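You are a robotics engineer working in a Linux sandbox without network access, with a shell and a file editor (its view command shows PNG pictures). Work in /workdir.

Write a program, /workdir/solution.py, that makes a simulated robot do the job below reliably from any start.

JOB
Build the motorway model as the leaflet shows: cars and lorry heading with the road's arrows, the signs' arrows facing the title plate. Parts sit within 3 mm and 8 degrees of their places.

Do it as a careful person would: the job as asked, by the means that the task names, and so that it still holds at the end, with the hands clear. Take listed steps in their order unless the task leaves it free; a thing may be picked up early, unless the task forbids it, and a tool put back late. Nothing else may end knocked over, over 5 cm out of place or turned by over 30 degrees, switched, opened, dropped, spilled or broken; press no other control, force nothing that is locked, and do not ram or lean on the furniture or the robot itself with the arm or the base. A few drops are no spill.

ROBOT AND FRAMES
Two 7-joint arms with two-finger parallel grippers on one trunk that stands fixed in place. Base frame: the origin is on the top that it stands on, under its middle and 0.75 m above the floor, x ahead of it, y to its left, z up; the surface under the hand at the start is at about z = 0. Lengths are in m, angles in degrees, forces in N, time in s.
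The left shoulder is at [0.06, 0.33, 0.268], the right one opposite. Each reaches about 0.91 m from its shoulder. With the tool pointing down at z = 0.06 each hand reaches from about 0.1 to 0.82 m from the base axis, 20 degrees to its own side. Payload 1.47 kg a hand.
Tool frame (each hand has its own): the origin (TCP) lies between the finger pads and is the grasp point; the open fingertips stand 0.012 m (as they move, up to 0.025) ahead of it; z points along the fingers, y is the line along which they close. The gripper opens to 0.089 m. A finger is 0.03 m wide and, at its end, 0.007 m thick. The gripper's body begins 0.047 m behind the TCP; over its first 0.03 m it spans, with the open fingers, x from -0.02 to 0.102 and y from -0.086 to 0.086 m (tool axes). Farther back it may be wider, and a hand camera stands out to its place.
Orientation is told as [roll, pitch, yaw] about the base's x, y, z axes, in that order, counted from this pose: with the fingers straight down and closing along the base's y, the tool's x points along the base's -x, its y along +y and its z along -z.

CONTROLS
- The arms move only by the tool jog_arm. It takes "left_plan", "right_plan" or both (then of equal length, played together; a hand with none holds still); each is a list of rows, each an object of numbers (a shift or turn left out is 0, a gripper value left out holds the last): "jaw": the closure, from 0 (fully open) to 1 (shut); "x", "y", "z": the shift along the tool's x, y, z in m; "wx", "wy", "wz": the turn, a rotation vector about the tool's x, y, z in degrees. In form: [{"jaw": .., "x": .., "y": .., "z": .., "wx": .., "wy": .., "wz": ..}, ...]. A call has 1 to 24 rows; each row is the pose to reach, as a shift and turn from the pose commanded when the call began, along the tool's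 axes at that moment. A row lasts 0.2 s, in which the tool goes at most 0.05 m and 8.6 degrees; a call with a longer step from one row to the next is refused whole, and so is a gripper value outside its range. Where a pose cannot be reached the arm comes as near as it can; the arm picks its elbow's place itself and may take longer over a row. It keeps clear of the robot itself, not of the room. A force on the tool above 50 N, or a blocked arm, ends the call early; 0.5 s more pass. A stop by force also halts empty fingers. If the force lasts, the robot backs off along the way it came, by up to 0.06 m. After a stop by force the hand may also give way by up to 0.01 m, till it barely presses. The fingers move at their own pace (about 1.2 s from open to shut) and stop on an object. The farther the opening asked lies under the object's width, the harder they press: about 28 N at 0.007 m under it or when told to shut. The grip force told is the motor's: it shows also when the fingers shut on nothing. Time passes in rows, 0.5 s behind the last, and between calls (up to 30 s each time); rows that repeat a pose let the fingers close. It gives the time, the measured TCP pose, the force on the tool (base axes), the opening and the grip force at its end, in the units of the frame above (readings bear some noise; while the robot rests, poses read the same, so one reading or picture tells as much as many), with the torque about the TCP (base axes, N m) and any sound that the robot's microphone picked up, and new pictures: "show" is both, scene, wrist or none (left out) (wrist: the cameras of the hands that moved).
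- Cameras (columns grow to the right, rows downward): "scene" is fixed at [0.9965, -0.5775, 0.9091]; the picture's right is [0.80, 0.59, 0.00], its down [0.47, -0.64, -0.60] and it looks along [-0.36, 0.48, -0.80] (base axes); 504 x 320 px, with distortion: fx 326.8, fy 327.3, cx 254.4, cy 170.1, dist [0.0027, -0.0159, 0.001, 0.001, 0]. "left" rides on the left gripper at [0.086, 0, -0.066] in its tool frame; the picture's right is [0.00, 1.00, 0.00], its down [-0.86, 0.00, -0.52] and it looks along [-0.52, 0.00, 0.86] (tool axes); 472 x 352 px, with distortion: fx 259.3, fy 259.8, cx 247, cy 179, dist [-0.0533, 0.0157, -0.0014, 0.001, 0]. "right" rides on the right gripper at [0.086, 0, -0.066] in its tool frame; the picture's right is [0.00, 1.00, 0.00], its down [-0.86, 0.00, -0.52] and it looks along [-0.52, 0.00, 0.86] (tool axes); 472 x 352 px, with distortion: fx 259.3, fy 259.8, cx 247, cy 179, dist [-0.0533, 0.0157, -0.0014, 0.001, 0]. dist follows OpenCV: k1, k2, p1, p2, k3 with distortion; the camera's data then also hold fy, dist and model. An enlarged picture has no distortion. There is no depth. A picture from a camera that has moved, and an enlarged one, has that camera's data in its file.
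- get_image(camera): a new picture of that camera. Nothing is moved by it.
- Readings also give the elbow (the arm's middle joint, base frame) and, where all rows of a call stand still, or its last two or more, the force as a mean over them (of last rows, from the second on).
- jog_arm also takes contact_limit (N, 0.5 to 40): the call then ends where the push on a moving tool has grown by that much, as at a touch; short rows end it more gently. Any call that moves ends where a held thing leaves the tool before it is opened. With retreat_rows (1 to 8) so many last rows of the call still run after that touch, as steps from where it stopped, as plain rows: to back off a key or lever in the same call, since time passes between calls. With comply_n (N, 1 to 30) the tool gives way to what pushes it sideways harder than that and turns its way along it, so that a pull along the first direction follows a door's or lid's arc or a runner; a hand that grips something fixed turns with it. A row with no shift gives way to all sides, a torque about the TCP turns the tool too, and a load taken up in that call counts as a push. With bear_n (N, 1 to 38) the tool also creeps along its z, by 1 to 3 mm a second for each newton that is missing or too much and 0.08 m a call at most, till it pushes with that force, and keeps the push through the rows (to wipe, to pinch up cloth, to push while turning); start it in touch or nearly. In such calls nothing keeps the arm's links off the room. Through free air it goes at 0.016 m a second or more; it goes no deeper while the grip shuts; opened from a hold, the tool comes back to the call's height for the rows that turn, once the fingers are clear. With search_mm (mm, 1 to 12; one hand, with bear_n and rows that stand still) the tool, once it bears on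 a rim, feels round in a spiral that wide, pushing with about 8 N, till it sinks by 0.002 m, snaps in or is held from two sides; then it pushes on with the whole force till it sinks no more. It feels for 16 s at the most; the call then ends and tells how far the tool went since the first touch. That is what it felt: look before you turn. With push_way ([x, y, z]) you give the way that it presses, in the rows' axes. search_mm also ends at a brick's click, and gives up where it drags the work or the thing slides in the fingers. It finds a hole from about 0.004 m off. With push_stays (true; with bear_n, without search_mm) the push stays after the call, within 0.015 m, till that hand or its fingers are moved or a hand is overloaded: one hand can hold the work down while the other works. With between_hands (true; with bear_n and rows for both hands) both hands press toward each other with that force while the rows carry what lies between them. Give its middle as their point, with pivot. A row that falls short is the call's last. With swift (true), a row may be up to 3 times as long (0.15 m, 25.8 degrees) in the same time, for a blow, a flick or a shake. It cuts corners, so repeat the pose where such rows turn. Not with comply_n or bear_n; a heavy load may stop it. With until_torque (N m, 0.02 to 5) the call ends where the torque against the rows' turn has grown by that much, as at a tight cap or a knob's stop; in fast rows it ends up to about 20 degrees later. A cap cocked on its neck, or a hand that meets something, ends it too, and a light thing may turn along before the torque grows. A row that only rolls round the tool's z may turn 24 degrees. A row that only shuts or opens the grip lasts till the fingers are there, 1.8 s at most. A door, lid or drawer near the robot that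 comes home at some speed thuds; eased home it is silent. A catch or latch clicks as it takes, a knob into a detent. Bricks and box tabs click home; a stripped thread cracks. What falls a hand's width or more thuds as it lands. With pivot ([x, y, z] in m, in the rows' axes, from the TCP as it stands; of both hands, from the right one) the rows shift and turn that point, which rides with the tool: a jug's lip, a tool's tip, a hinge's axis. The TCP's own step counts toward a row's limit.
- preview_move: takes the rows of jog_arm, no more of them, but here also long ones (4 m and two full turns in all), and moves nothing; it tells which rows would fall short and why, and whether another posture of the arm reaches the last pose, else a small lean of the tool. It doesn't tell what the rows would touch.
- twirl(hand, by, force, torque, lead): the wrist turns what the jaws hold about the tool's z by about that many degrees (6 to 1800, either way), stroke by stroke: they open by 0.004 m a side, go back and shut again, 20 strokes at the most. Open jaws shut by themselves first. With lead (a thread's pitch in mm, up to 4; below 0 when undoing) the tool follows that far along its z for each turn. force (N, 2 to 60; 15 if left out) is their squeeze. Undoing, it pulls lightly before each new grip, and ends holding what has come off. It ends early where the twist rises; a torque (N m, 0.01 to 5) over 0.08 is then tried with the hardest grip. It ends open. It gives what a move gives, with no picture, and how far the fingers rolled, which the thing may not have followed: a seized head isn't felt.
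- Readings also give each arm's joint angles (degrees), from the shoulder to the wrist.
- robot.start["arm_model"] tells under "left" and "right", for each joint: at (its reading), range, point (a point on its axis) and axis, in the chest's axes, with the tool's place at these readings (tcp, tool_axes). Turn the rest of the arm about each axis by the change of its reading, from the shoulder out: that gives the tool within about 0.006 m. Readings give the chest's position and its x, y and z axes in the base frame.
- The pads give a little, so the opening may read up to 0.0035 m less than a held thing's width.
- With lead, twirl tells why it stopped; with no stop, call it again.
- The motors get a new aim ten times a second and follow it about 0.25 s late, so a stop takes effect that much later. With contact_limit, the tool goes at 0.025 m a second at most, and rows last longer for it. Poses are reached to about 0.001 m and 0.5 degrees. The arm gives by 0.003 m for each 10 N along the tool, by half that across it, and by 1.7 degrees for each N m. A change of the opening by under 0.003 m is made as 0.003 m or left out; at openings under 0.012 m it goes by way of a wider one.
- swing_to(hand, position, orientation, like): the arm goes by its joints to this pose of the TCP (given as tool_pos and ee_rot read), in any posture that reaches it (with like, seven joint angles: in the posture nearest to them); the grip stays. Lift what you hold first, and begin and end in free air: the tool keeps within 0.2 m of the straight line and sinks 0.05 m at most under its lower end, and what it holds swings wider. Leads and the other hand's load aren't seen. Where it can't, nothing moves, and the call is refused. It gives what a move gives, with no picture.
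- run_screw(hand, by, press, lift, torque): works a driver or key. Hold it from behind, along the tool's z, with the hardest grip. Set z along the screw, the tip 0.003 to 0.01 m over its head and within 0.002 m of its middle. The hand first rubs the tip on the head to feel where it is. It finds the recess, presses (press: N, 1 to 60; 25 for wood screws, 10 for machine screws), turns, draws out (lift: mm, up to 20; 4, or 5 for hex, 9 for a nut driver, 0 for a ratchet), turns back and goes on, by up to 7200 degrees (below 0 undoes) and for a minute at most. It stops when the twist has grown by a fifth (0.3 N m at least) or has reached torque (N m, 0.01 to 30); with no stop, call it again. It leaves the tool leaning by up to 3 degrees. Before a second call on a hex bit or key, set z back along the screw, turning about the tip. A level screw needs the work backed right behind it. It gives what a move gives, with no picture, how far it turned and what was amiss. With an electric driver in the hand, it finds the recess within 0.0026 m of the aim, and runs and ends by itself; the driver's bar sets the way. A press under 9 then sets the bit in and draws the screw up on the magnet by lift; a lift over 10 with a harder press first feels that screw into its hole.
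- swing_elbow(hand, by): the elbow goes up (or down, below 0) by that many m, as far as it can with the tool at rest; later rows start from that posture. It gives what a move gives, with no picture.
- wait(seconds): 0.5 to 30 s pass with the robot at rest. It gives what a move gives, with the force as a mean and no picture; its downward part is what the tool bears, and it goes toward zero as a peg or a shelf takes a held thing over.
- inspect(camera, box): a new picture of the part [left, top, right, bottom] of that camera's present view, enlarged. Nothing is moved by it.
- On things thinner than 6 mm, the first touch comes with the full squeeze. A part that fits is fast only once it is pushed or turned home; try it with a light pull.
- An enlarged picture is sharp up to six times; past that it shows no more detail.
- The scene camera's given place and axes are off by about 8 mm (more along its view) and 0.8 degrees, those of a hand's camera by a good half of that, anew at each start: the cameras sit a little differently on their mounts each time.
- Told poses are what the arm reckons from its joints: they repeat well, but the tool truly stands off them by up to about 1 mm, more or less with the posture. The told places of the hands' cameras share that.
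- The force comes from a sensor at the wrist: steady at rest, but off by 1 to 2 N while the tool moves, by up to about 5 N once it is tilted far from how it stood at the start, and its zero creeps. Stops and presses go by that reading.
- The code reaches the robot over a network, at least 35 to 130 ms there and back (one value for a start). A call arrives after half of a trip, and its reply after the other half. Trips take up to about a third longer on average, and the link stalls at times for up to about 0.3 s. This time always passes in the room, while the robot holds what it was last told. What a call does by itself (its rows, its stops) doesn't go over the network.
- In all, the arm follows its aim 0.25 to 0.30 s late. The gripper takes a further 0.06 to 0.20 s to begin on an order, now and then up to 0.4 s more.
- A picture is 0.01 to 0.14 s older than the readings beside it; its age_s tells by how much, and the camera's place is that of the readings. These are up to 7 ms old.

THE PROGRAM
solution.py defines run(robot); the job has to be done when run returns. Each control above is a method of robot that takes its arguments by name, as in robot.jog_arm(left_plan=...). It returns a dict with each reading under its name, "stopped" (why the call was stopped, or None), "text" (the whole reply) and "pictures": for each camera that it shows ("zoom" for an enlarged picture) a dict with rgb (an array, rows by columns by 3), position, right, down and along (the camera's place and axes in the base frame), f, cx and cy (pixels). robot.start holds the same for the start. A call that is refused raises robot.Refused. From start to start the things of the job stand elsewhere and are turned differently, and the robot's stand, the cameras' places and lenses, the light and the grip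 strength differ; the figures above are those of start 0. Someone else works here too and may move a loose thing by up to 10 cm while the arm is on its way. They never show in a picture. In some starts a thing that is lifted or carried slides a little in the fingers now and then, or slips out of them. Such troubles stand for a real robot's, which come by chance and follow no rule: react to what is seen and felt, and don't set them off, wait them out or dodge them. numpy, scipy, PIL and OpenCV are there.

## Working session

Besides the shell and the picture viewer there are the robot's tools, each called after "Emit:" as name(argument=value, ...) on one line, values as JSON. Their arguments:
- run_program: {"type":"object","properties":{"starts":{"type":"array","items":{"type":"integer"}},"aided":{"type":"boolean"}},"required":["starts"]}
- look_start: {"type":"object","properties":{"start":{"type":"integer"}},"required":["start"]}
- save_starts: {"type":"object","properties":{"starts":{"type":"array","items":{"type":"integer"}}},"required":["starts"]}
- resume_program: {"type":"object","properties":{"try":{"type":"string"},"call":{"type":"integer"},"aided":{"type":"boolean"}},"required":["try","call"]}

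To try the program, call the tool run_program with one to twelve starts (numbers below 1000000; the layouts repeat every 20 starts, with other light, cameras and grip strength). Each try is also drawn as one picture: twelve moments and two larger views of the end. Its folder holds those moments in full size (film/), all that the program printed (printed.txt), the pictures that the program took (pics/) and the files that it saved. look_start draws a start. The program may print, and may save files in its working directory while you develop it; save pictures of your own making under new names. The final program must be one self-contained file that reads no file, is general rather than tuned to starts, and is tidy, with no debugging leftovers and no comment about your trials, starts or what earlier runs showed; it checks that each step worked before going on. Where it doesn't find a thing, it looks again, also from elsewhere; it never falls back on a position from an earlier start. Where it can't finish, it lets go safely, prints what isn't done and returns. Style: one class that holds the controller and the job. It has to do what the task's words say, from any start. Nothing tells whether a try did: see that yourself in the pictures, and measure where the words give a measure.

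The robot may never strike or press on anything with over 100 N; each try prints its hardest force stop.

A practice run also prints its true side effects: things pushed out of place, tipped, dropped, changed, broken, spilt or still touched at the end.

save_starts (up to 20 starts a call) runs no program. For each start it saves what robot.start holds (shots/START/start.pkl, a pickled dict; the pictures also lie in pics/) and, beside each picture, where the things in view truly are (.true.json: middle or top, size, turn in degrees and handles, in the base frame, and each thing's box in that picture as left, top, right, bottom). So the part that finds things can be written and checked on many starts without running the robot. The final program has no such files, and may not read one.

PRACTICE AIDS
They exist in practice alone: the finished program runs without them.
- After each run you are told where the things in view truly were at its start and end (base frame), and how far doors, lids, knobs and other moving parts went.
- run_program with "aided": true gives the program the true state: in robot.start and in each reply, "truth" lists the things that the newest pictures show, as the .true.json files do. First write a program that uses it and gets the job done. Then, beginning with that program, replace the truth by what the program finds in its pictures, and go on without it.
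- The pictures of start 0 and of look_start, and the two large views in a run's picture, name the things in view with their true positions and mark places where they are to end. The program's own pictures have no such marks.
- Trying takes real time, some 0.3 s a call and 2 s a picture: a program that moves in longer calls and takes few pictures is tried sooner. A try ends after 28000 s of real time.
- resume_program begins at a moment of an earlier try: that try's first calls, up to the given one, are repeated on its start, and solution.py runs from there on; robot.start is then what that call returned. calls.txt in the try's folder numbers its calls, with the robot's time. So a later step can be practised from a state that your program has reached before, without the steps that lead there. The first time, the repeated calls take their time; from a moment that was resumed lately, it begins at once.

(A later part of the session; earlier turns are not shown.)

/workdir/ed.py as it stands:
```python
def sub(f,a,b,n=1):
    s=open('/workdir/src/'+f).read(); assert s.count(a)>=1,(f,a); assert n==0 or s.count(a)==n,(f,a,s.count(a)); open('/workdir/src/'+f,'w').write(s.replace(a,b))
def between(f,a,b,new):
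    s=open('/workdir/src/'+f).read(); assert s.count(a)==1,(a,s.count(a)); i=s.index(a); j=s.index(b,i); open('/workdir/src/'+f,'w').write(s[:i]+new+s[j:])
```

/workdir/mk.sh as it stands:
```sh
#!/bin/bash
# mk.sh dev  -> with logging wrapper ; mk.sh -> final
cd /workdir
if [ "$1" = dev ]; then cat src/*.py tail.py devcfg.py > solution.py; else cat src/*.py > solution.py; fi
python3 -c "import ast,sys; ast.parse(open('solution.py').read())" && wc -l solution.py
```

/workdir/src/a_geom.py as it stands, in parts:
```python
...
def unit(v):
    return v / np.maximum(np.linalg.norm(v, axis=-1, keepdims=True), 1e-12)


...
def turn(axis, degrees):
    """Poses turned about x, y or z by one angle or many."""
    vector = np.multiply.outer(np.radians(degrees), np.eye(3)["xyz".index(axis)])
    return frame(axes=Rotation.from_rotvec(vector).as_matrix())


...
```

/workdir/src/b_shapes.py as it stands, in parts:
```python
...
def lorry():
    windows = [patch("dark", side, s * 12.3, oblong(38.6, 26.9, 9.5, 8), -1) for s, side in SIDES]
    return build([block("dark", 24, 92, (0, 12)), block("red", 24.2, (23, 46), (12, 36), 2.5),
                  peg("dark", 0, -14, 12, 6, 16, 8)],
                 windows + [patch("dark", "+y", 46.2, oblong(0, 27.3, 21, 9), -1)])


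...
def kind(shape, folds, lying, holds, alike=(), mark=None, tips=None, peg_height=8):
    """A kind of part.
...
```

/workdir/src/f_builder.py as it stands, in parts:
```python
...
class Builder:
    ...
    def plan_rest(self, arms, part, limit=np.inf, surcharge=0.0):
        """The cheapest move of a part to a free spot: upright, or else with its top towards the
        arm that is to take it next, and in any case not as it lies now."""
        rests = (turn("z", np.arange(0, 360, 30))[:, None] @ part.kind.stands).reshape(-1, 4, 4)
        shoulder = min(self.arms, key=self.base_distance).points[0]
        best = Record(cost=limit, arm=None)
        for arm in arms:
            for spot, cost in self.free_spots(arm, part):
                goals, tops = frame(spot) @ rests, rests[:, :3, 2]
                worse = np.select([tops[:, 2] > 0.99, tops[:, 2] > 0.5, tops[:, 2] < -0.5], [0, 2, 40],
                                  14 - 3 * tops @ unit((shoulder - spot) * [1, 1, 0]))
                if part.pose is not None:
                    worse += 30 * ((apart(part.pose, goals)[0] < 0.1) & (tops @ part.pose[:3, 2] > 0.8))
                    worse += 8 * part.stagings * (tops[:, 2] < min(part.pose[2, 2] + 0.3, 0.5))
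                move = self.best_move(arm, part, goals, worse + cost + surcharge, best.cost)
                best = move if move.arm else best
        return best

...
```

```bash
cd /workdir; cat src/b_shapes.py; cat fake.py
```

```text
# ---------------------------------------------------------------- the kit

# The leaflet's steps: each part's name, its place on the base (mm) and its turn there.
STEPS = [
    [("hedge", 0, y, 0, 0) for y in (96, 0, -96)],
    [("white car", -68, 35, 0, 180), ("yellow car", -68, -50, 0, 180), ("red car", 34, -45, 0, 0)],
    [("lorry", 68, 30, 0, 0)],
    [("container", 68, 16, 12, 0)],
    [("tree", x, y, 0, 0) for x, y in ((-110, -8), (-110, -98), (110, -70))],
    [("post", x, 100, 0, 0) for x in (110, -110)],
    [("beam", 0, 100, 64, 0)],
    [("blue sign", -66, 100, 82, 0), ("green sign", 0, 100, 82, 0), ("orange sign", 66, 100, 82, 0)],
    [("lamp", 0, y, 0, 0) for y in (48, -48)],
]
SIDES = ((1, "+x"), (-1, "-x"))


def car(colour):
    cabin = [(s * 7.7, y, z) for s in (1, -1)
             for y, z in ((9.65, 10.8), (-20.3, 10.8), (3.2, 16), (-18.25, 16))]
    return build([block(colour, 18, 44, (0, 10.8), 1.4), solid("dark", cabin),
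                  block(colour, 16.3, (-18.25, 3.2), (16, 17), 0.3)],
                 [patch("dark", side, s * 9.1, disc(y, 3.75, 3.75), -1)
                  for s, side in SIDES for y in (13.5, -13.5)])


def lorry():
    windows = [patch("dark", side, s * 12.3, oblong(38.6, 26.9, 9.5, 8), -1) for s, side in SIDES]
    return build([block("dark", 24, 92, (0, 12)), block("red", 24.2, (23, 46), (12, 36), 2.5),
                  peg("dark", 0, -14, 12, 6, 16, 8)],
                 windows + [patch("dark", "+y", 46.2, oblong(0, 27.3, 21, 9), -1)])


def tree():
    crown = [(17.2 * np.cos(a), 39.8 + 17 * np.sin(a)) for a in np.radians(np.arange(-75, 76, 30))]
    return build([lathe("brown", [(9.6, 0), (9.6, 8), (8.8, 9.6), (3.6, 14)]),
                  rod("brown", (0, 0, 12), (0, 0, 28), 3), lathe("green", crown, 12)], slack=1.2)


def post():
    return build([block("grey", 22, 22, (0, 13), 1), block("grey", 12, 12, (11, 64), 1),
                  peg("grey", 0, 0, 64, 6, 6, 11, 1.2, 2)])


def beam():
    nodes = [(x, 17 if k % 2 else 1.4) for k, x in enumerate(np.linspace(-118.5, 118.5, 17))]
    braces = [patch("grey", side, s * 8, nodes[k:k + 2], RIDGE)
              for s, side in ((1, "+y"), (-1, "-y")) for k in range(16)]
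    rails = [patch("grey", "+z", 18, [(-118, y), (118, y)], RIDGE) for y in (7.2, -7.2)]
    holes = [patch("dark", side, z, oblong(x, 0, 6.7, 6.7), -1)
             for side, z in (("+z", 18), ("-z", 0)) for x in (110, -110)]
    pegs = [peg("grey", x, 0, 18, 14.2, 6.2, 8) for x in (-66, 0, 66)]
    return build([block("grey", 238, 16.1, (0, 18))] + pegs, braces + rails + holes, 2, 3, 1.0)


def sign(colour):
    return build([block("grey", 28, 15, (0, 12), 0.4), block(colour, 50, 3, (12, 42.3), 0.4)])


def lamp():
    arms = [rod("grey", (0, 0, 76), (x, 0, 88), 1.25) for x in (20, -20)]
    heads = [block("grey", x, 4.1, (87.5, 90), 0.8) for x in ((19.4, 29), (-29, -19.4))]
    return build([block("grey", 15, 15, (0, 14.7), 0.4), rod("grey", (0, 0, 13), (0, 0, 77), 1.8)]
                 + arms + heads, grain=2)


def base_pegs():
    return [lathe("grey", [(3, 0), (3, 5), (1.6, 8)], 12, (x, y)) if name == "tree" else
            peg("grey", x, y, 0, *((7, 7) if name in ("post", "lamp") else (6, 16)), 8)
            for step in STEPS for name, x, y, z, _ in step if z == 0]


def model_base(pegs):
    """The origin is the middle of its top; the title plate is on the side towards -y."""
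    arrow = [(-2, -13.1), (2, -13.1), (2, 1.8), (6.8, 1.8), (0, 15.6), (-6.8, 1.8), (-2, 1.8)]
    marks = [patch("road", "+z", 0, oblong(x, 0, 77, 260), HIDDEN) for x in (49.5, -49.5)]
    for s in (1, -1):
        marks += [patch("white", "+z", 0, [(s * x, -128), (s * x, 128)], RIDGE) for x in (14, 86)]
        marks += [patch("white", "+z", 0, [(s * 50, y - 7), (s * 50, y + 7)], RIDGE)
                  for y in range(121, -120, -34)]
        marks += [patch("white", "+z", 0, [(s * x + u, y + s * v) for u, v in arrow], 1)
                  for x, y in ((32, 100), (32, -100), (68, 105), (68, -105))]
    return build([block("grass", 260, 260, (-16, 0))] + pegs, marks, 2, 8)


def work_mat():
    return build([block("mat", 320, 880, (-6, 0))], (), 8, 20)


def leaflet():
    """The origin is the middle of the board's lower edge; y runs up its face."""
    lines = [[(x, 7), (x, 272)] for x in (-203, -102, 0, 102, 203)]
    lines += [[(-203, y), (203, y)] for y in (7, 95, 184, 272)]
    return build([block("white", 420, (0, 302), (-4, 0))],
                 [patch("dark", "+z", 0, line, -RIDGE) for line in lines]
                 + [patch("road", "+z", 0, oblong(152.5, 45, 69, 70), -1)], 6, 15)


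def kind(shape, folds, lying, holds, alike=(), mark=None, tips=None, peg_height=8):
    """A kind of part.

    folds: how many ways round it fits its place (12 for a round one).
    lying: the turns by which it may lie, besides standing.
    holds: for each pair of faces to grip, the axis across them, their distance, their extents
        along the other two axes, and a cost.
    alike: turns that leave its outline much the same.
    mark: a face, its level and a line across what tells the turns apart: a socket or an arrow.
    tips: an axis and an angle by which it may be let go leaning, to fall upright by itself."""
    about = frame(shape.middle)
    turns = turn("z", np.arange(folds) * 360 / folds)
    rests = [resting(shape, turn(*way)) for way in [("z", 0), *lying]]
    alike = [about @ turn(*way) @ inverse(about) for way in [("z", 0), *alike]]
    stands = np.array([rest @ way for rest in rests for way in alike])
    stands = [*stands[np.unique(stands[:, 2, :3].round() + 0, axis=0, return_index=True)[1]],
              *(turn(tips[0], side * tips[1]) for side in (1, -1) if tips)]
    return Record(
        shape=shape, folds=folds, turns=turns, holds=holds, rests=rests, alike=alike,
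        ups=np.array([(rest @ way)[2, :3] for rest in rests for way in [*turns, *alike]]),
        sweeps=[360 // folds * (folds < 12)] + [360] * len(lying),
        stands=np.array([resting(shape, way) for way in stands]),
        mark=mark and patch("dark", *mark), peg_height=peg_height * MM, grips=None,
        mirages=[])  # where a closer look did not bear out a find


def laid(kind, pose, level):
    """The nearest pose in which a part rests on a floor at this level."""
    up = pose[:3, :3] @ kind.ups[np.argmax(kind.ups @ pose[2, :3])]
    righting = Rotation.from_rotvec(unit(np.cross(up, UP)) * np.arccos(min(up[2], 1)))
    x, y, _ = middle_of(kind.shape, pose)
    return shift(x, y, level) @ resting(kind.shape, frame(axes=righting.as_matrix()) @ pose)


def kit():
    sides = [("y", 90), ("y", -90), ("y", 180)]
    socket = ("-z", 0, [(0, -21), (0, 21)])
    kinds = {
        "hedge": kind(build([block("green", 16, 56, (0, 16), 2)]), 2, sides[::2],
                      [("x", 16, (-20, 20), (2, 14), 0), ("y", 56, (-6, 6), (2, 14), 2),
                       ("z", 16, (-6, 6), (-20, 20), 0.5)],
                      sides, socket, ("y", 32)),
        "lorry": kind(lorry(), 1, sides[:2] + [("x", 160)],
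                      [("x", 24, (-20, 30), (0, 12), 0), ("x", 24, (25, 44), (12, 34), 0),
                       ("z", 36, (-10, 10), (25, 44), 1)], tips=("y", 32)),
        "container": kind(build([block("azure", 23.1, 61, (0, 25.9))]), 2, sides[::2] + [("x", 90)],
                          [("x", 23, (-20, 20), (0, 26), 0), ("y", 61, (-11, 11), (0, 26), 1.5),
                           ("z", 26, (-11, 11), (-20, 20), 0.5)],
                          sides, socket, ("y", 32)),
        "tree": kind(tree(), 12, [("y", 78)], [("x", 34, (-4, 4), (36, 44), 0)]),
        "post": kind(post(), 4, [("y", 96)],
                     [("x", 12, (-5, 5), (16, 62), 0), ("z", 75, (-2, 2), (-2, 2), 2)]),
        "beam": kind(beam(), 2, [("x", 90)],
                     [("y", 15.4, (-45, 45), (0, 18), 0), ("z", 18, (12, 54), (-7, 7), 2),
                      ("x", 14.2, (-3, 3), (18, 25), 2)],
                     tips=("x", 32), peg_height=11),
        "lamp": kind(lamp(), 2, [("x", 93)],
                     [("y", 3.6, (-1, 1), (48, 86), 0), ("x", 3.6, (-1, 1), (20, 70), 1),
                      ("x", 15, (-7, 7), (0, 14), 1)]),
    }
    for colour in ("white", "yellow", "red"):
        kinds[colour + " car"] = kind(
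            car(colour), 1, sides,
            [("x", 18, (-18, 18), (1.4, 9.4), 0), ("y", 44, (-7, 7), (1.4, 9.4), 2),
             ("z", 17, (-7, 7), (-17, 2), 1)],
            [("z", 180), ("y", 180), ("x", 180)], tips=("y", 32))
    for name, colour in (("blue", "blue"), ("green", "teal"), ("orange", "orange")):
        kinds[name + " sign"] = kind(
            sign(colour), 1, [("x", 101)],
            [("y", 3, (-20, 20), (15, 42), 0), ("x", 50, (-1, 1), (13, 42), 1.5)],
            [("z", 180)], ("-y", -1.5, [(-20, 28), (20, 28)]), ("x", 13))
    return kinds
from dev import *
import dev
from truth import things
from mont import load
import copy
COL={k:np.array(v[0],float) for k,v in PAINTS.items()}; COL['mat']=np.array([105.,88,68]); COL['table']=np.array([165.,175,188]); COL['white']=np.array([175.,185,190])
_build=dev.build
def keep(solids,marks=(),*a,**k):
    r=_build(solids,marks,*a,**k); r.solids=list(solids); r.marks=list(marks); return r
dev.build=keep
DIRS=unit(np.array([d for d in product((-1,0,1),repeat=3) if any(d)],float))
def faces(shape):
    if not hasattr(shape,'faces'):
        shape.faces=[]
        for b in shape.solids:
            P=b.corners if b.rounding==0 else (b.corners[:,None]+b.rounding*DIRS).reshape(-1,3)
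            h=ConvexHull(P); shape.faces.append((P[h.simplices],h.equations[:,:3],b.colour))
    return shape.faces
def render(items,cam,f,c,size,rng):
    S=2; im=np.zeros((size[1]*S,size[0]*S,3),np.uint8)+110; back=inverse(cam); L=unit(np.array([.3,.4,1]))
    def poly(P,col):
        if (P[:,2]<.01).all(): return
        if (P[:,2]<.01).any():
            Q=[]
            for a,b in zip(P,np.roll(P,-1,0)):
                if a[2]>=.01: Q.append(a)
                if (a[2]>=.01)!=(b[2]>=.01): Q.append(a+(b-a)*(.01-a[2])/(b[2]-a[2]))
            P=np.array(Q)
        u=(P[:,:2]/P[:,2:]*f+c+.5)*S-.5
        if (u.max(0)<0).any() or (u.min(0)>np.array(size)*S).any(): return
        cen=u.mean(0); u=u-.35*np.sign(u-cen)*(np.abs(u-cen)>.5)
        cv2.fillPoly(im,[np.round(np.clip(u,-1e5,1e5)*16).astype(np.int32)],[float(x) for x in col],cv2.LINE_8,4)
    todo=[]
    for shape,pose,layer in items:
        T=back@pose; d0=np.linalg.norm(middle_of(shape,T))
        for k,(tri,n,col) in enumerate(faces(shape)):
            lay=layer if layer>=9 or k==0 else 9
            todo.append((lay,-np.linalg.norm(carry(T,tri.reshape(-1,3).mean(0)[None])) if lay==9 and layer<9 else -d0,carry(pose,tri.reshape(-1,3))[:,2].mean(),len(todo),shape,T,pose,k))
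    for lay,_,_,_,shape,T,pose,k in sorted(todo,key=lambda t:t[:4]):
        tri,n,col=shape.faces[k]; P=carry(T,tri.reshape(-1,3)).reshape(-1,3,3); nn=n@T[:3,:3].T
        sh=.72+.38*(n@pose[:3,:3].T@L)
        for j in np.flatnonzero((nn*P[:,0]).sum(1)<0): poly(P[j],COL[col]*sh[j])
        for m in shape.marks:
            if not inside(shape.planes[k],m.corners.mean(0)[None],.6*MM)[0]: continue
            C=m.corners
            if len(C)==2: a=np.cross(unit(C[1]-C[0]),m.normal)*.9*MM; C=np.array([C[0]+a,C[1]+a,C[1]-a,C[0]-a])
            Q=carry(T,C)
            if (T[:3,:3]@m.normal)@Q[0]<0: poly(Q,COL[m.colour]*(.72+.38*(pose[:3,:3]@m.normal@L))*(1.3 if m.colour=='grey' else 1))
    im=cv2.resize(im,size,interpolation=cv2.INTER_AREA).astype(np.float32)
    return np.clip(cv2.GaussianBlur(im,(0,0),.5)+rng.normal(0,1.5,im.shape),0,255).astype(np.uint8)
class Refused(Exception): pass
class Fake:
    Refused=Refused
    def __init__(s,k,trouble=0,seed=0):
        s.rng=rng=np.random.default_rng(k+100*seed); s.trouble=trouble; st=load(k); s.K=dev.kit(); s.t=0; s.npic=0; s.ncall=0; s.events=[]
        T=things(k); B=[t for t in T if t['name']=='base'][0]
        sy=-.3 if k in(4,8,14,15,17,18) else {6:-.05,7:.05,13:-.05,19:-.05}.get(k,0); sx=-.05*(k==19)
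        s.base=shift(*B['centre'][:2],.022)@turn('z',B['yaw']); s.mat=shift(.522+sx,sy,.006)
        s.sh=dict(base=dev.model_base(dev.base_pegs()),mat=dev.work_mat(),leaf=dev.leaflet(),table=keep([block('table',900,2400,(-30,0))],(),50,100),pegs=keep(dev.base_pegs()))
        s.leaf=shift(0,0,.002)@pickle.load(open('/workdir/leaves.pkl','rb'))[k]; s.table=shift(.27+sx,0,0)
        s.rack=np.array([[(.05+sx,-.75+sy,0),(.275+sx,-.45+sy,.16)],[(.05+sx,-.75+sy,0),(.25+sx,-.55+sy,.28)],[(.48+sx,-.74+sy,0),(.62+sx,-.6+sy,.04)]])
        s.parts=[]
        for t in T:
            if t['name'] not in s.K: continue
            kd=s.K[t['name']]; c=np.array(t['centre'])
            R=turn('z',t['yaw'])@(kd.rests[1] if t['tilt']>60 else np.eye(4))
            if 1<t['tilt']<60:
                d=c[:2]-s.mat[:2,3]; ax=np.argmax(np.abs(d)-[.16,.44]); R=turn('yx'[ax],t['tilt']*np.sign(d[ax])*(1,-1)[ax])@R
            P=frame(c-middle_of(kd.shape,R))@R
            if not 1<t['tilt']<60: P[2,3]+=s.floor(c[None])[0]-carry(P,kd.shape.corners)[:,2].min()
            s.parts.append(Record(name=t['name'],kind=kd,shape=kd.shape,pose=P,home=None))
        for n in ['beam','blue sign','green sign','orange sign']+['lamp']*(2-sum(p.name=='lamp' for p in s.parts)):
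            kd=s.K[n]
            while True:
                c=np.array([rng.uniform(.39,.47 if n=='beam' else .66)+sx,rng.uniform(-.42,-.17)+sy,.006]); P=frame(c)@turn('z',rng.uniform(0,360))
                if s.free(kd.shape,P,.025): break
            s.parts.append(Record(name=n,kind=kd,shape=kd.shape,pose=P,home=None))
        for n,kd in s.K.items():
            if 'sign' in n: kd.shape.marks.append(patch('white','-y',-1.5,oblong(0,27,4,18)))
            elif kd.mark or 'car' in n: kd.shape.marks.append(patch('dark','-z',0,oblong(0,0,6.7,16.7)))
        s.places=[Record(name=n,pose=shift(x*MM,y*MM,z*MM)@turn('z',a)) for step in STEPS for n,x,y,z,a in step]
        s.arms={h:arm_model(st,h) for h in HANDS}
        for a in s.arms.values():
            a.q=a.zero.copy(); a.pose=a.tool.copy(); a.w=.089; a.lens=nudged(np.eye(4),np.r_[rng.normal(0,.003,3),rng.normal(0,.005,3)]); a.load=None
        s.st=st; s.start=dict(st,**s.reply(None)); s.start['pictures']=dict(st['pictures'],scene=s.pic('scene'))
    def free(s,shape,P,gap,but=None):
        c=carry(P,shape.cloud)
        return all(box_gap(carry(inverse(q),c),b).min()>gap for q,b in [(p.pose,p.shape.box) for p in s.parts if p is not but]+[(s.base,s.sh['base'].box),(s.leaf,LEAFLET_BULK),(np.eye(4),s.rack)])
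    def floor(s,P):
        h=np.zeros(len(P))
        for T,half,z in((s.mat,(.16,.44),.006),(s.base,(.13,.13),.022)): h[(np.abs(carry(inverse(T),P)[:,:2])<half).all(1)]=z
        return h
    def reply(s,stopped):
        r=dict(stopped=stopped,t=s.t,text='',pictures={}); s.ncall+=1
        for h,a in s.arms.items():
            r.update({h+'_tool_pos':a.pose[:3,3].round(4).tolist(),h+'_ee_rot':Rotation.from_matrix((a.pose@DOWN)[:3,:3]).as_euler('xyz',degrees=True).round(1).tolist(),h+'_joint angles':np.degrees(a.q).round(1).tolist(),h+'_grip_width':a.w,h+'_ft_force':[0,0,0],h+'_moment':[0,0,0],h+'_gripper_force':0})
        return r
    def pic(s,h,box=None):
        p=s.st['pictures'][h]; size=p['rgb'].shape[1::-1]; f=p['f']; c=np.array([p['cx'],p['cy']]); s.npic+=1
        if box: z=size[0]/(box[2]-box[0]); f*=z; c=(c-box[:2])*z
        told=camera_pose(p) if h=='scene' else s.arms[h].pose@s.arms[h].mount
        cam=told@(s.arms[h].lens if h!='scene' else nudged(np.eye(4),np.array([.005,-.005,.008,.008,-.008,.004])))
        it=[(s.sh['table'],s.table,0),(s.sh['mat'],s.mat,1),(s.sh['base'],s.base,2),(s.sh['leaf'],s.leaf,3)]+[(q.shape,q.pose,11 if h!='scene' and q is s.arms[h].load else 9) for q in s.parts]
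        if h!='scene':
            w=s.arms[h].w/MM; tip=fingertip(w*MM)/MM
            it.append((keep([block('dark',30,sorted((k*w/2,k*(w/2+8))),(tip-50,tip)) for k in(1,-1)],(),30,50),s.arms[h].pose,10))
        return dict(rgb=render(it,cam,f,c,size,s.rng),f=f,cx=c[0],cy=c[1],position=told[:3,3],right=told[:3,0],down=told[:3,1],along=told[:3,2])
    def get_image(s,camera): return dict(pictures={camera:s.pic(camera)})
    def inspect(s,camera,box): return dict(pictures={'zoom':s.pic(camera,box)})
    def wait(s,seconds): s.t+=seconds; return s.reply(None)
    def note(s,txt):
        if txt not in s.events[-3:]: s.events.append(txt); print('   !!',txt)
    def seat_of(s,p):
        for pl in s.places:
            if pl.name!=p.name: continue
            for G in s.base@pl.pose@p.kind.turns:
                o=offset(G,p.pose)
                if np.linalg.norm(o[:2])<.012 and o[2]<.02 and np.linalg.norm(o[3:])<.3:
                    e=np.linalg.norm((carry(p.pose,p.shape.box[0]*[.9,.9,0])-carry(G,p.shape.box[0]*[.9,.9,0]))[:,:2],axis=1).max() if p.name=='beam' else np.linalg.norm(o[:2])
                    return G,o[2],e,pl
        return None
    def step(s,a,q,pose,guard):
        a.q,a.pose=q,pose
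        if a.load: a.load.pose=pose@a.held
        if np.abs(q[2])>1.7: s.flips=getattr(s,'flips',0)+1
        B=gripper(a.w); back=inverse(pose); pts=carry(pose,lattice(B))
        for p in s.parts:
            if p is not a.load and np.linalg.norm(p.pose[:3,3]-pose[:3,3])<.35:
                if gripper_gap(carry(back@p.pose,p.shape.cloud),B).min()==0: s.note('gripper hits '+p.name)
                if a.load and not s.seat_of(a.load) and overlap(a.load.shape,a.load.pose,p.shape,p.pose)>0: s.note('load hits '+p.name)
        if (pts[:,2]<s.floor(pts)).any(): s.note('gripper hits floor')
        if box_gap(carry(inverse(s.leaf),pts),LEAFLET_BULK).min()==0 : s.note('hits leaflet')
        if box_gap(carry(inverse(s.leaf),links(a,q[None])[0]),s.sh['leaf'].box).min()<.048: g=box_gap(carry(inverse(s.leaf),links(a,q[None])[0]),s.sh['leaf'].box); s.note(a.name+' link hits leaflet ball %d gap %.0f'%(g.argmin(),g.min()*200//1*5))
        if box_gap(pts,s.rack).min()==0: s.note('hits rack/cloth %s'%pts[box_gap(pts,s.rack).argmin()].round(2))
        if a.load and guard:
            st=s.seat_of(a.load); c=carry(a.load.pose,a.load.shape.corners)
            if st: return st[1]<(0 if st[2]<.0006 else .005 if st[2]<.0016 else a.load.kind.peg_height)
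            return (c[:,2]<s.floor(c)).any()
    def settle(s,p,rest=None):
        if rest is None:
            R=[r@t for r in p.kind.rests for t in p.kind.turns]+([r@t for r in p.kind.rests for t in p.kind.alike] if p.kind.mark else [])
            rest=max(R,key=lambda r:r[2,:3]@p.pose[2,:3]); up=Rotation.align_vectors([UP],[p.pose[:3,:3]@rest[2,:3]])[0].as_matrix(); rest=frame(axes=up@p.pose[:3,:3])
        m=middle_of(p.shape,p.pose); p.pose=shift(m[0],m[1],s.floor(m[None])[0])@resting(p.shape,rest)
    def disturb(s,a):
        r=s.rng
        if s.trouble and a.load and r.random()<.05*s.trouble:
            d=shift(r.normal(0,.003),0,abs(r.normal(0,.003)))@turn('y',r.normal(0,6)); a.held=d@a.held; a.load.pose=a.pose@a.held; print('   ~~ slide',pp(d))
        if s.trouble and a.load and r.random()<.03*s.trouble:
            p=a.load; a.load=None; a.w=0; P=p.pose
            while True:
                p.pose=shift(*r.normal(0,.06,2))@P; s.settle(p,turn('z',r.uniform(0,360))@p.kind.rests[r.integers(len(p.kind.rests))])
                if s.free(p.shape,p.pose,.005,p) and p.pose[0,3]<.7: break
            print('   ~~ dropped',p.name,pp(p.pose)); return 'the held thing left the tool'
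        L=[p for p in s.parts if p.home is None and all(p is not b.load for b in s.arms.values())]
        if s.trouble and L and not a.load and r.random()<.04*s.trouble:
            p=min(L,key=lambda p:np.linalg.norm(p.pose[:2,3]-a.pose[:2,3])); P=p.pose
            for _ in range(50):
                p.pose=shift(*r.uniform(-.07,.07,2))@P; s.settle(p)
                if s.free(p.shape,p.pose,.015,p) and p.pose[0,3]<.7: print('   ~~ moved',p.name,pp(p.pose)); break
            else: p.pose=P
    def swing_to(s,hand,position,orientation,like):
        a=s.arms[hand]; T=frame(position,Rotation.from_euler('xyz',orientation,degrees=True).as_matrix())@DOWN
        q,c=reach(a,T[None],np.radians(like)); 
        if not np.isfinite(c[0]): raise Refused('no')
        n=int(np.abs(q[0]-a.q).max()/.08)+2; s.t+=.8+np.degrees(np.abs(q[0]-a.q).max())/50; Q=np.linspace(a.q,q[0],n)
        for qq,P in zip(Q,forward(a,Q)[0]): s.step(a,qq,P,False)
        a.pose=T; return s.reply(s.disturb(a))
    def jog_arm(s,left_plan=None,right_plan=None,contact_limit=None,bear_n=None,search_mm=None,push_way=None,**kw):
        a=s.arms['left' if left_plan else 'right']; rows=left_plan or right_plan; assert 1<=len(rows)<=24; T0=a.pose; s.t+=.5+.2*len(rows); prev=T0
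        if bear_n:
            st=s.seat_of(a.load) if a.load else None
            if st and st[2]<(.0016 if not search_mm else .005):
                if search_mm: print('   search needed, off by %.1f'%(st[2]*1e3)); s.t+=5
                print('   pressed, off by %.1f'%(st[2]*1e3))
                a.pose=shift(*(st[0][:3,3]-a.load.pose[:3,3]))@a.pose; a.load.pose=st[0]; a.held=inverse(a.pose)@st[0]; a.q=reach(a,a.pose[None],a.q)[0][0]
            else: print('   press missed',st and st[1:3])
            return s.reply(None)
        for r in rows:
            T=nudged(T0,np.array([r.get(k,0) for k in('x','y','z','wx','wy','wz')])*np.repeat([1,np.pi/180],3)); d,an=apart(prev,T); assert d<=.05 and an<=8.6,(d,an)
            if contact_limit: s.t+=max(d/.025-.2,0)
            if d+an>1e-6:
                S=in_steps(prev,[T],.0005 if contact_limit and a.load else .01); Q,c=reach(a,S,a.q)
                if not np.isfinite(c).all(): s.note('jog falls short'); return s.reply(None)
                for q,P in zip(Q,S):
                    if s.step(a,q,P,contact_limit): return s.reply('touch')
                if a.load: a.load.home=None
            prev=T
            if 'jaw' in r:
                w=.089*(1-r['jaw']); s.t+=1
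                if w>a.w and a.load:
                    st=s.seat_of(a.load)
                    if st and st[1]<.004 and st[2]<.0016: a.load.pose=st[0]; a.load.home=st[3]
                    else: s.settle(a.load)
                    a.load=None
                if w<a.w:
                    for p in s.parts:
                        c=carry(inverse(a.pose)@p.pose,p.shape.skin); c=c[(np.abs(c[:,0])<.015)&(np.abs(c[:,1])<a.w/2)&(c[:,2]<fingertip(a.w))&(c[:,2]>-.03)]
                        if len(c) and r['jaw']==1:
                            Ra=(inverse(a.pose)@p.pose)[:3,:3]; y=Ra[:,np.argmax(np.abs(Ra[1]))]; y=y*np.sign(y[1])
                            fix=frame(axes=Rotation.align_vectors([[0,1,0]],[y])[0].as_matrix()) if p.name!='tree' else np.eye(4); fix=frame(c.mean(0))@fix@frame(-c.mean(0)); c=carry(fix,c)
                            a.held=shift(y=-(c[:,1].max()+c[:,1].min())/2)@fix@inverse(a.pose)@p.pose; w=np.ptp(c[:,1])-.001; a.load=p; p.pose=a.pose@a.held; break
                a.w=max(w,0)
        return s.reply(None)
if __name__=='__main__':
    tr=float(sys.argv[2]) if len(sys.argv)>2 else 0; seed=int(sys.argv[3]) if len(sys.argv)>3 else 0
    exec(open('/workdir/tail.py').read().split('#--run')[0],dev.__dict__)
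    for k in map(int,sys.argv[1].split(',')):
        r=Fake(k,tr,seed); t=time.time()
        b=dev.Logged(r); b.run()
        print('== layout',k,'home',sum(p.home is not None for p in r.parts),'robot t %.0f cpu %.0f pics %d calls %d'%(r.t,time.time()-t,r.npic,r.ncall),r.events,'flipped steps',getattr(r,'flips',0))
```

```bash
cd /workdir; python3 - <<'EOF'
from ed import *
sub('b_shapes.py','''kind(lorry(), 1, sides[:2] + [("x", 160)],''','''kind(lorry(), 1, sides[:2] + [("x", 160), ("x", -90)],''',1)
sub('f_builder.py','''        """The cheapest move of a part to a free spot: upright, or else with its top towards the
        arm that is to take it next, and in any case not as it lies now."""
        rests = (turn("z", np.arange(0, 360, 30))[:, None] @ part.kind.stands).reshape(-1, 4, 4)
''','''        """The cheapest move of a part to a free spot: upright, or else so that it can be gripped by
        its sides, with its top towards the arm that is to take it next; in any case not as it lies now."""
        rests = (turn("z", np.arange(0, 360, 30))[:, None] @ part.kind.stands).reshape(-1, 4, 4)
        sides = np.concatenate([part.kind.turns[:, :3, "xy".index(hold[0])]
                                for hold in part.kind.holds if hold[0] != "z"])
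        awkward = np.abs(rests[:, 2, :3] @ sides.T).min(1) > 0.9
''',1)
sub('f_builder.py','''                                  14 - 3 * tops @ unit((shoulder - spot) * [1, 1, 0]))''','''                                  14 + 20 * awkward - 3 * tops @ unit((shoulder - spot) * [1, 1, 0]))''',1)
EOF
./mk.sh dev; (OMP_NUM_THREADS=1 timeout 570 python3 fake.py 6 1 > o0.txt 2>&1 & OMP_NUM_THREADS=1 timeout 570 python3 fake.py 3 2 1 > o1.txt 2>&1; wait); grep -E "==|!!|Giving|Error|Setback|dropped|STAGE" o0.txt o1.txt | cut -c1-170
```

```text
2238 solution.py
o0.txt:t231 p43 plan red car left cost 18.3 w17 tilt 0>0 STAGE (406.2 157.6 15.0 | 120.0 90.0 0.0) 2.0s
o0.txt:t260 p46 plan red car left cost 21.9 w44 tilt 29>28 STAGE (406.5 150.2 10.0 | 0.0 32.0 180.0) 1.3s
o0.txt:   ~~ dropped lorry [424.222 163.594  18.1  ] rot [44.715 90.     0.   ]
o0.txt:Setback: the lorry has slipped out of the fingers
o0.txt:t352 p62 plan lorry right cost 26.0 w36 tilt 29>60 STAGE (437.6 179.2 52.0 | -90.0 0.0 120.0) 2.4s
o0.txt:t377 p65 plan lorry left cost 28.2 w24 tilt 29>60 STAGE (422.0 230.2 6.0 | 0.0 0.0 0.0) 4.2s
o0.txt:Setback: the tree does not go onto its peg
o0.txt:t540 p85 plan tree left cost 4.2 w34 tilt -1>0 STAGE (402.0 150.2 6.0 | 0.0 0.0 -60.0) 0.0s
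o0.txt:Setback: the blue sign does not lie as it did
o0.txt:== layout 6 home 19 robot t 853 cpu 258 pics 125 calls 523 [] flipped steps 229
o1.txt:Setback: the hedge does not lie as it did
o1.txt:Setback: the post does not lie as it did
o1.txt:   ~~ dropped post [ 369.349 -163.581    6.   ] rot [  0.      0.    -19.938]
o1.txt:Setback: the post has slipped out of the fingers
o1.txt:== layout 3 home 19 robot t 744 cpu 251 pics 125 calls 453 [] flipped steps 319
```

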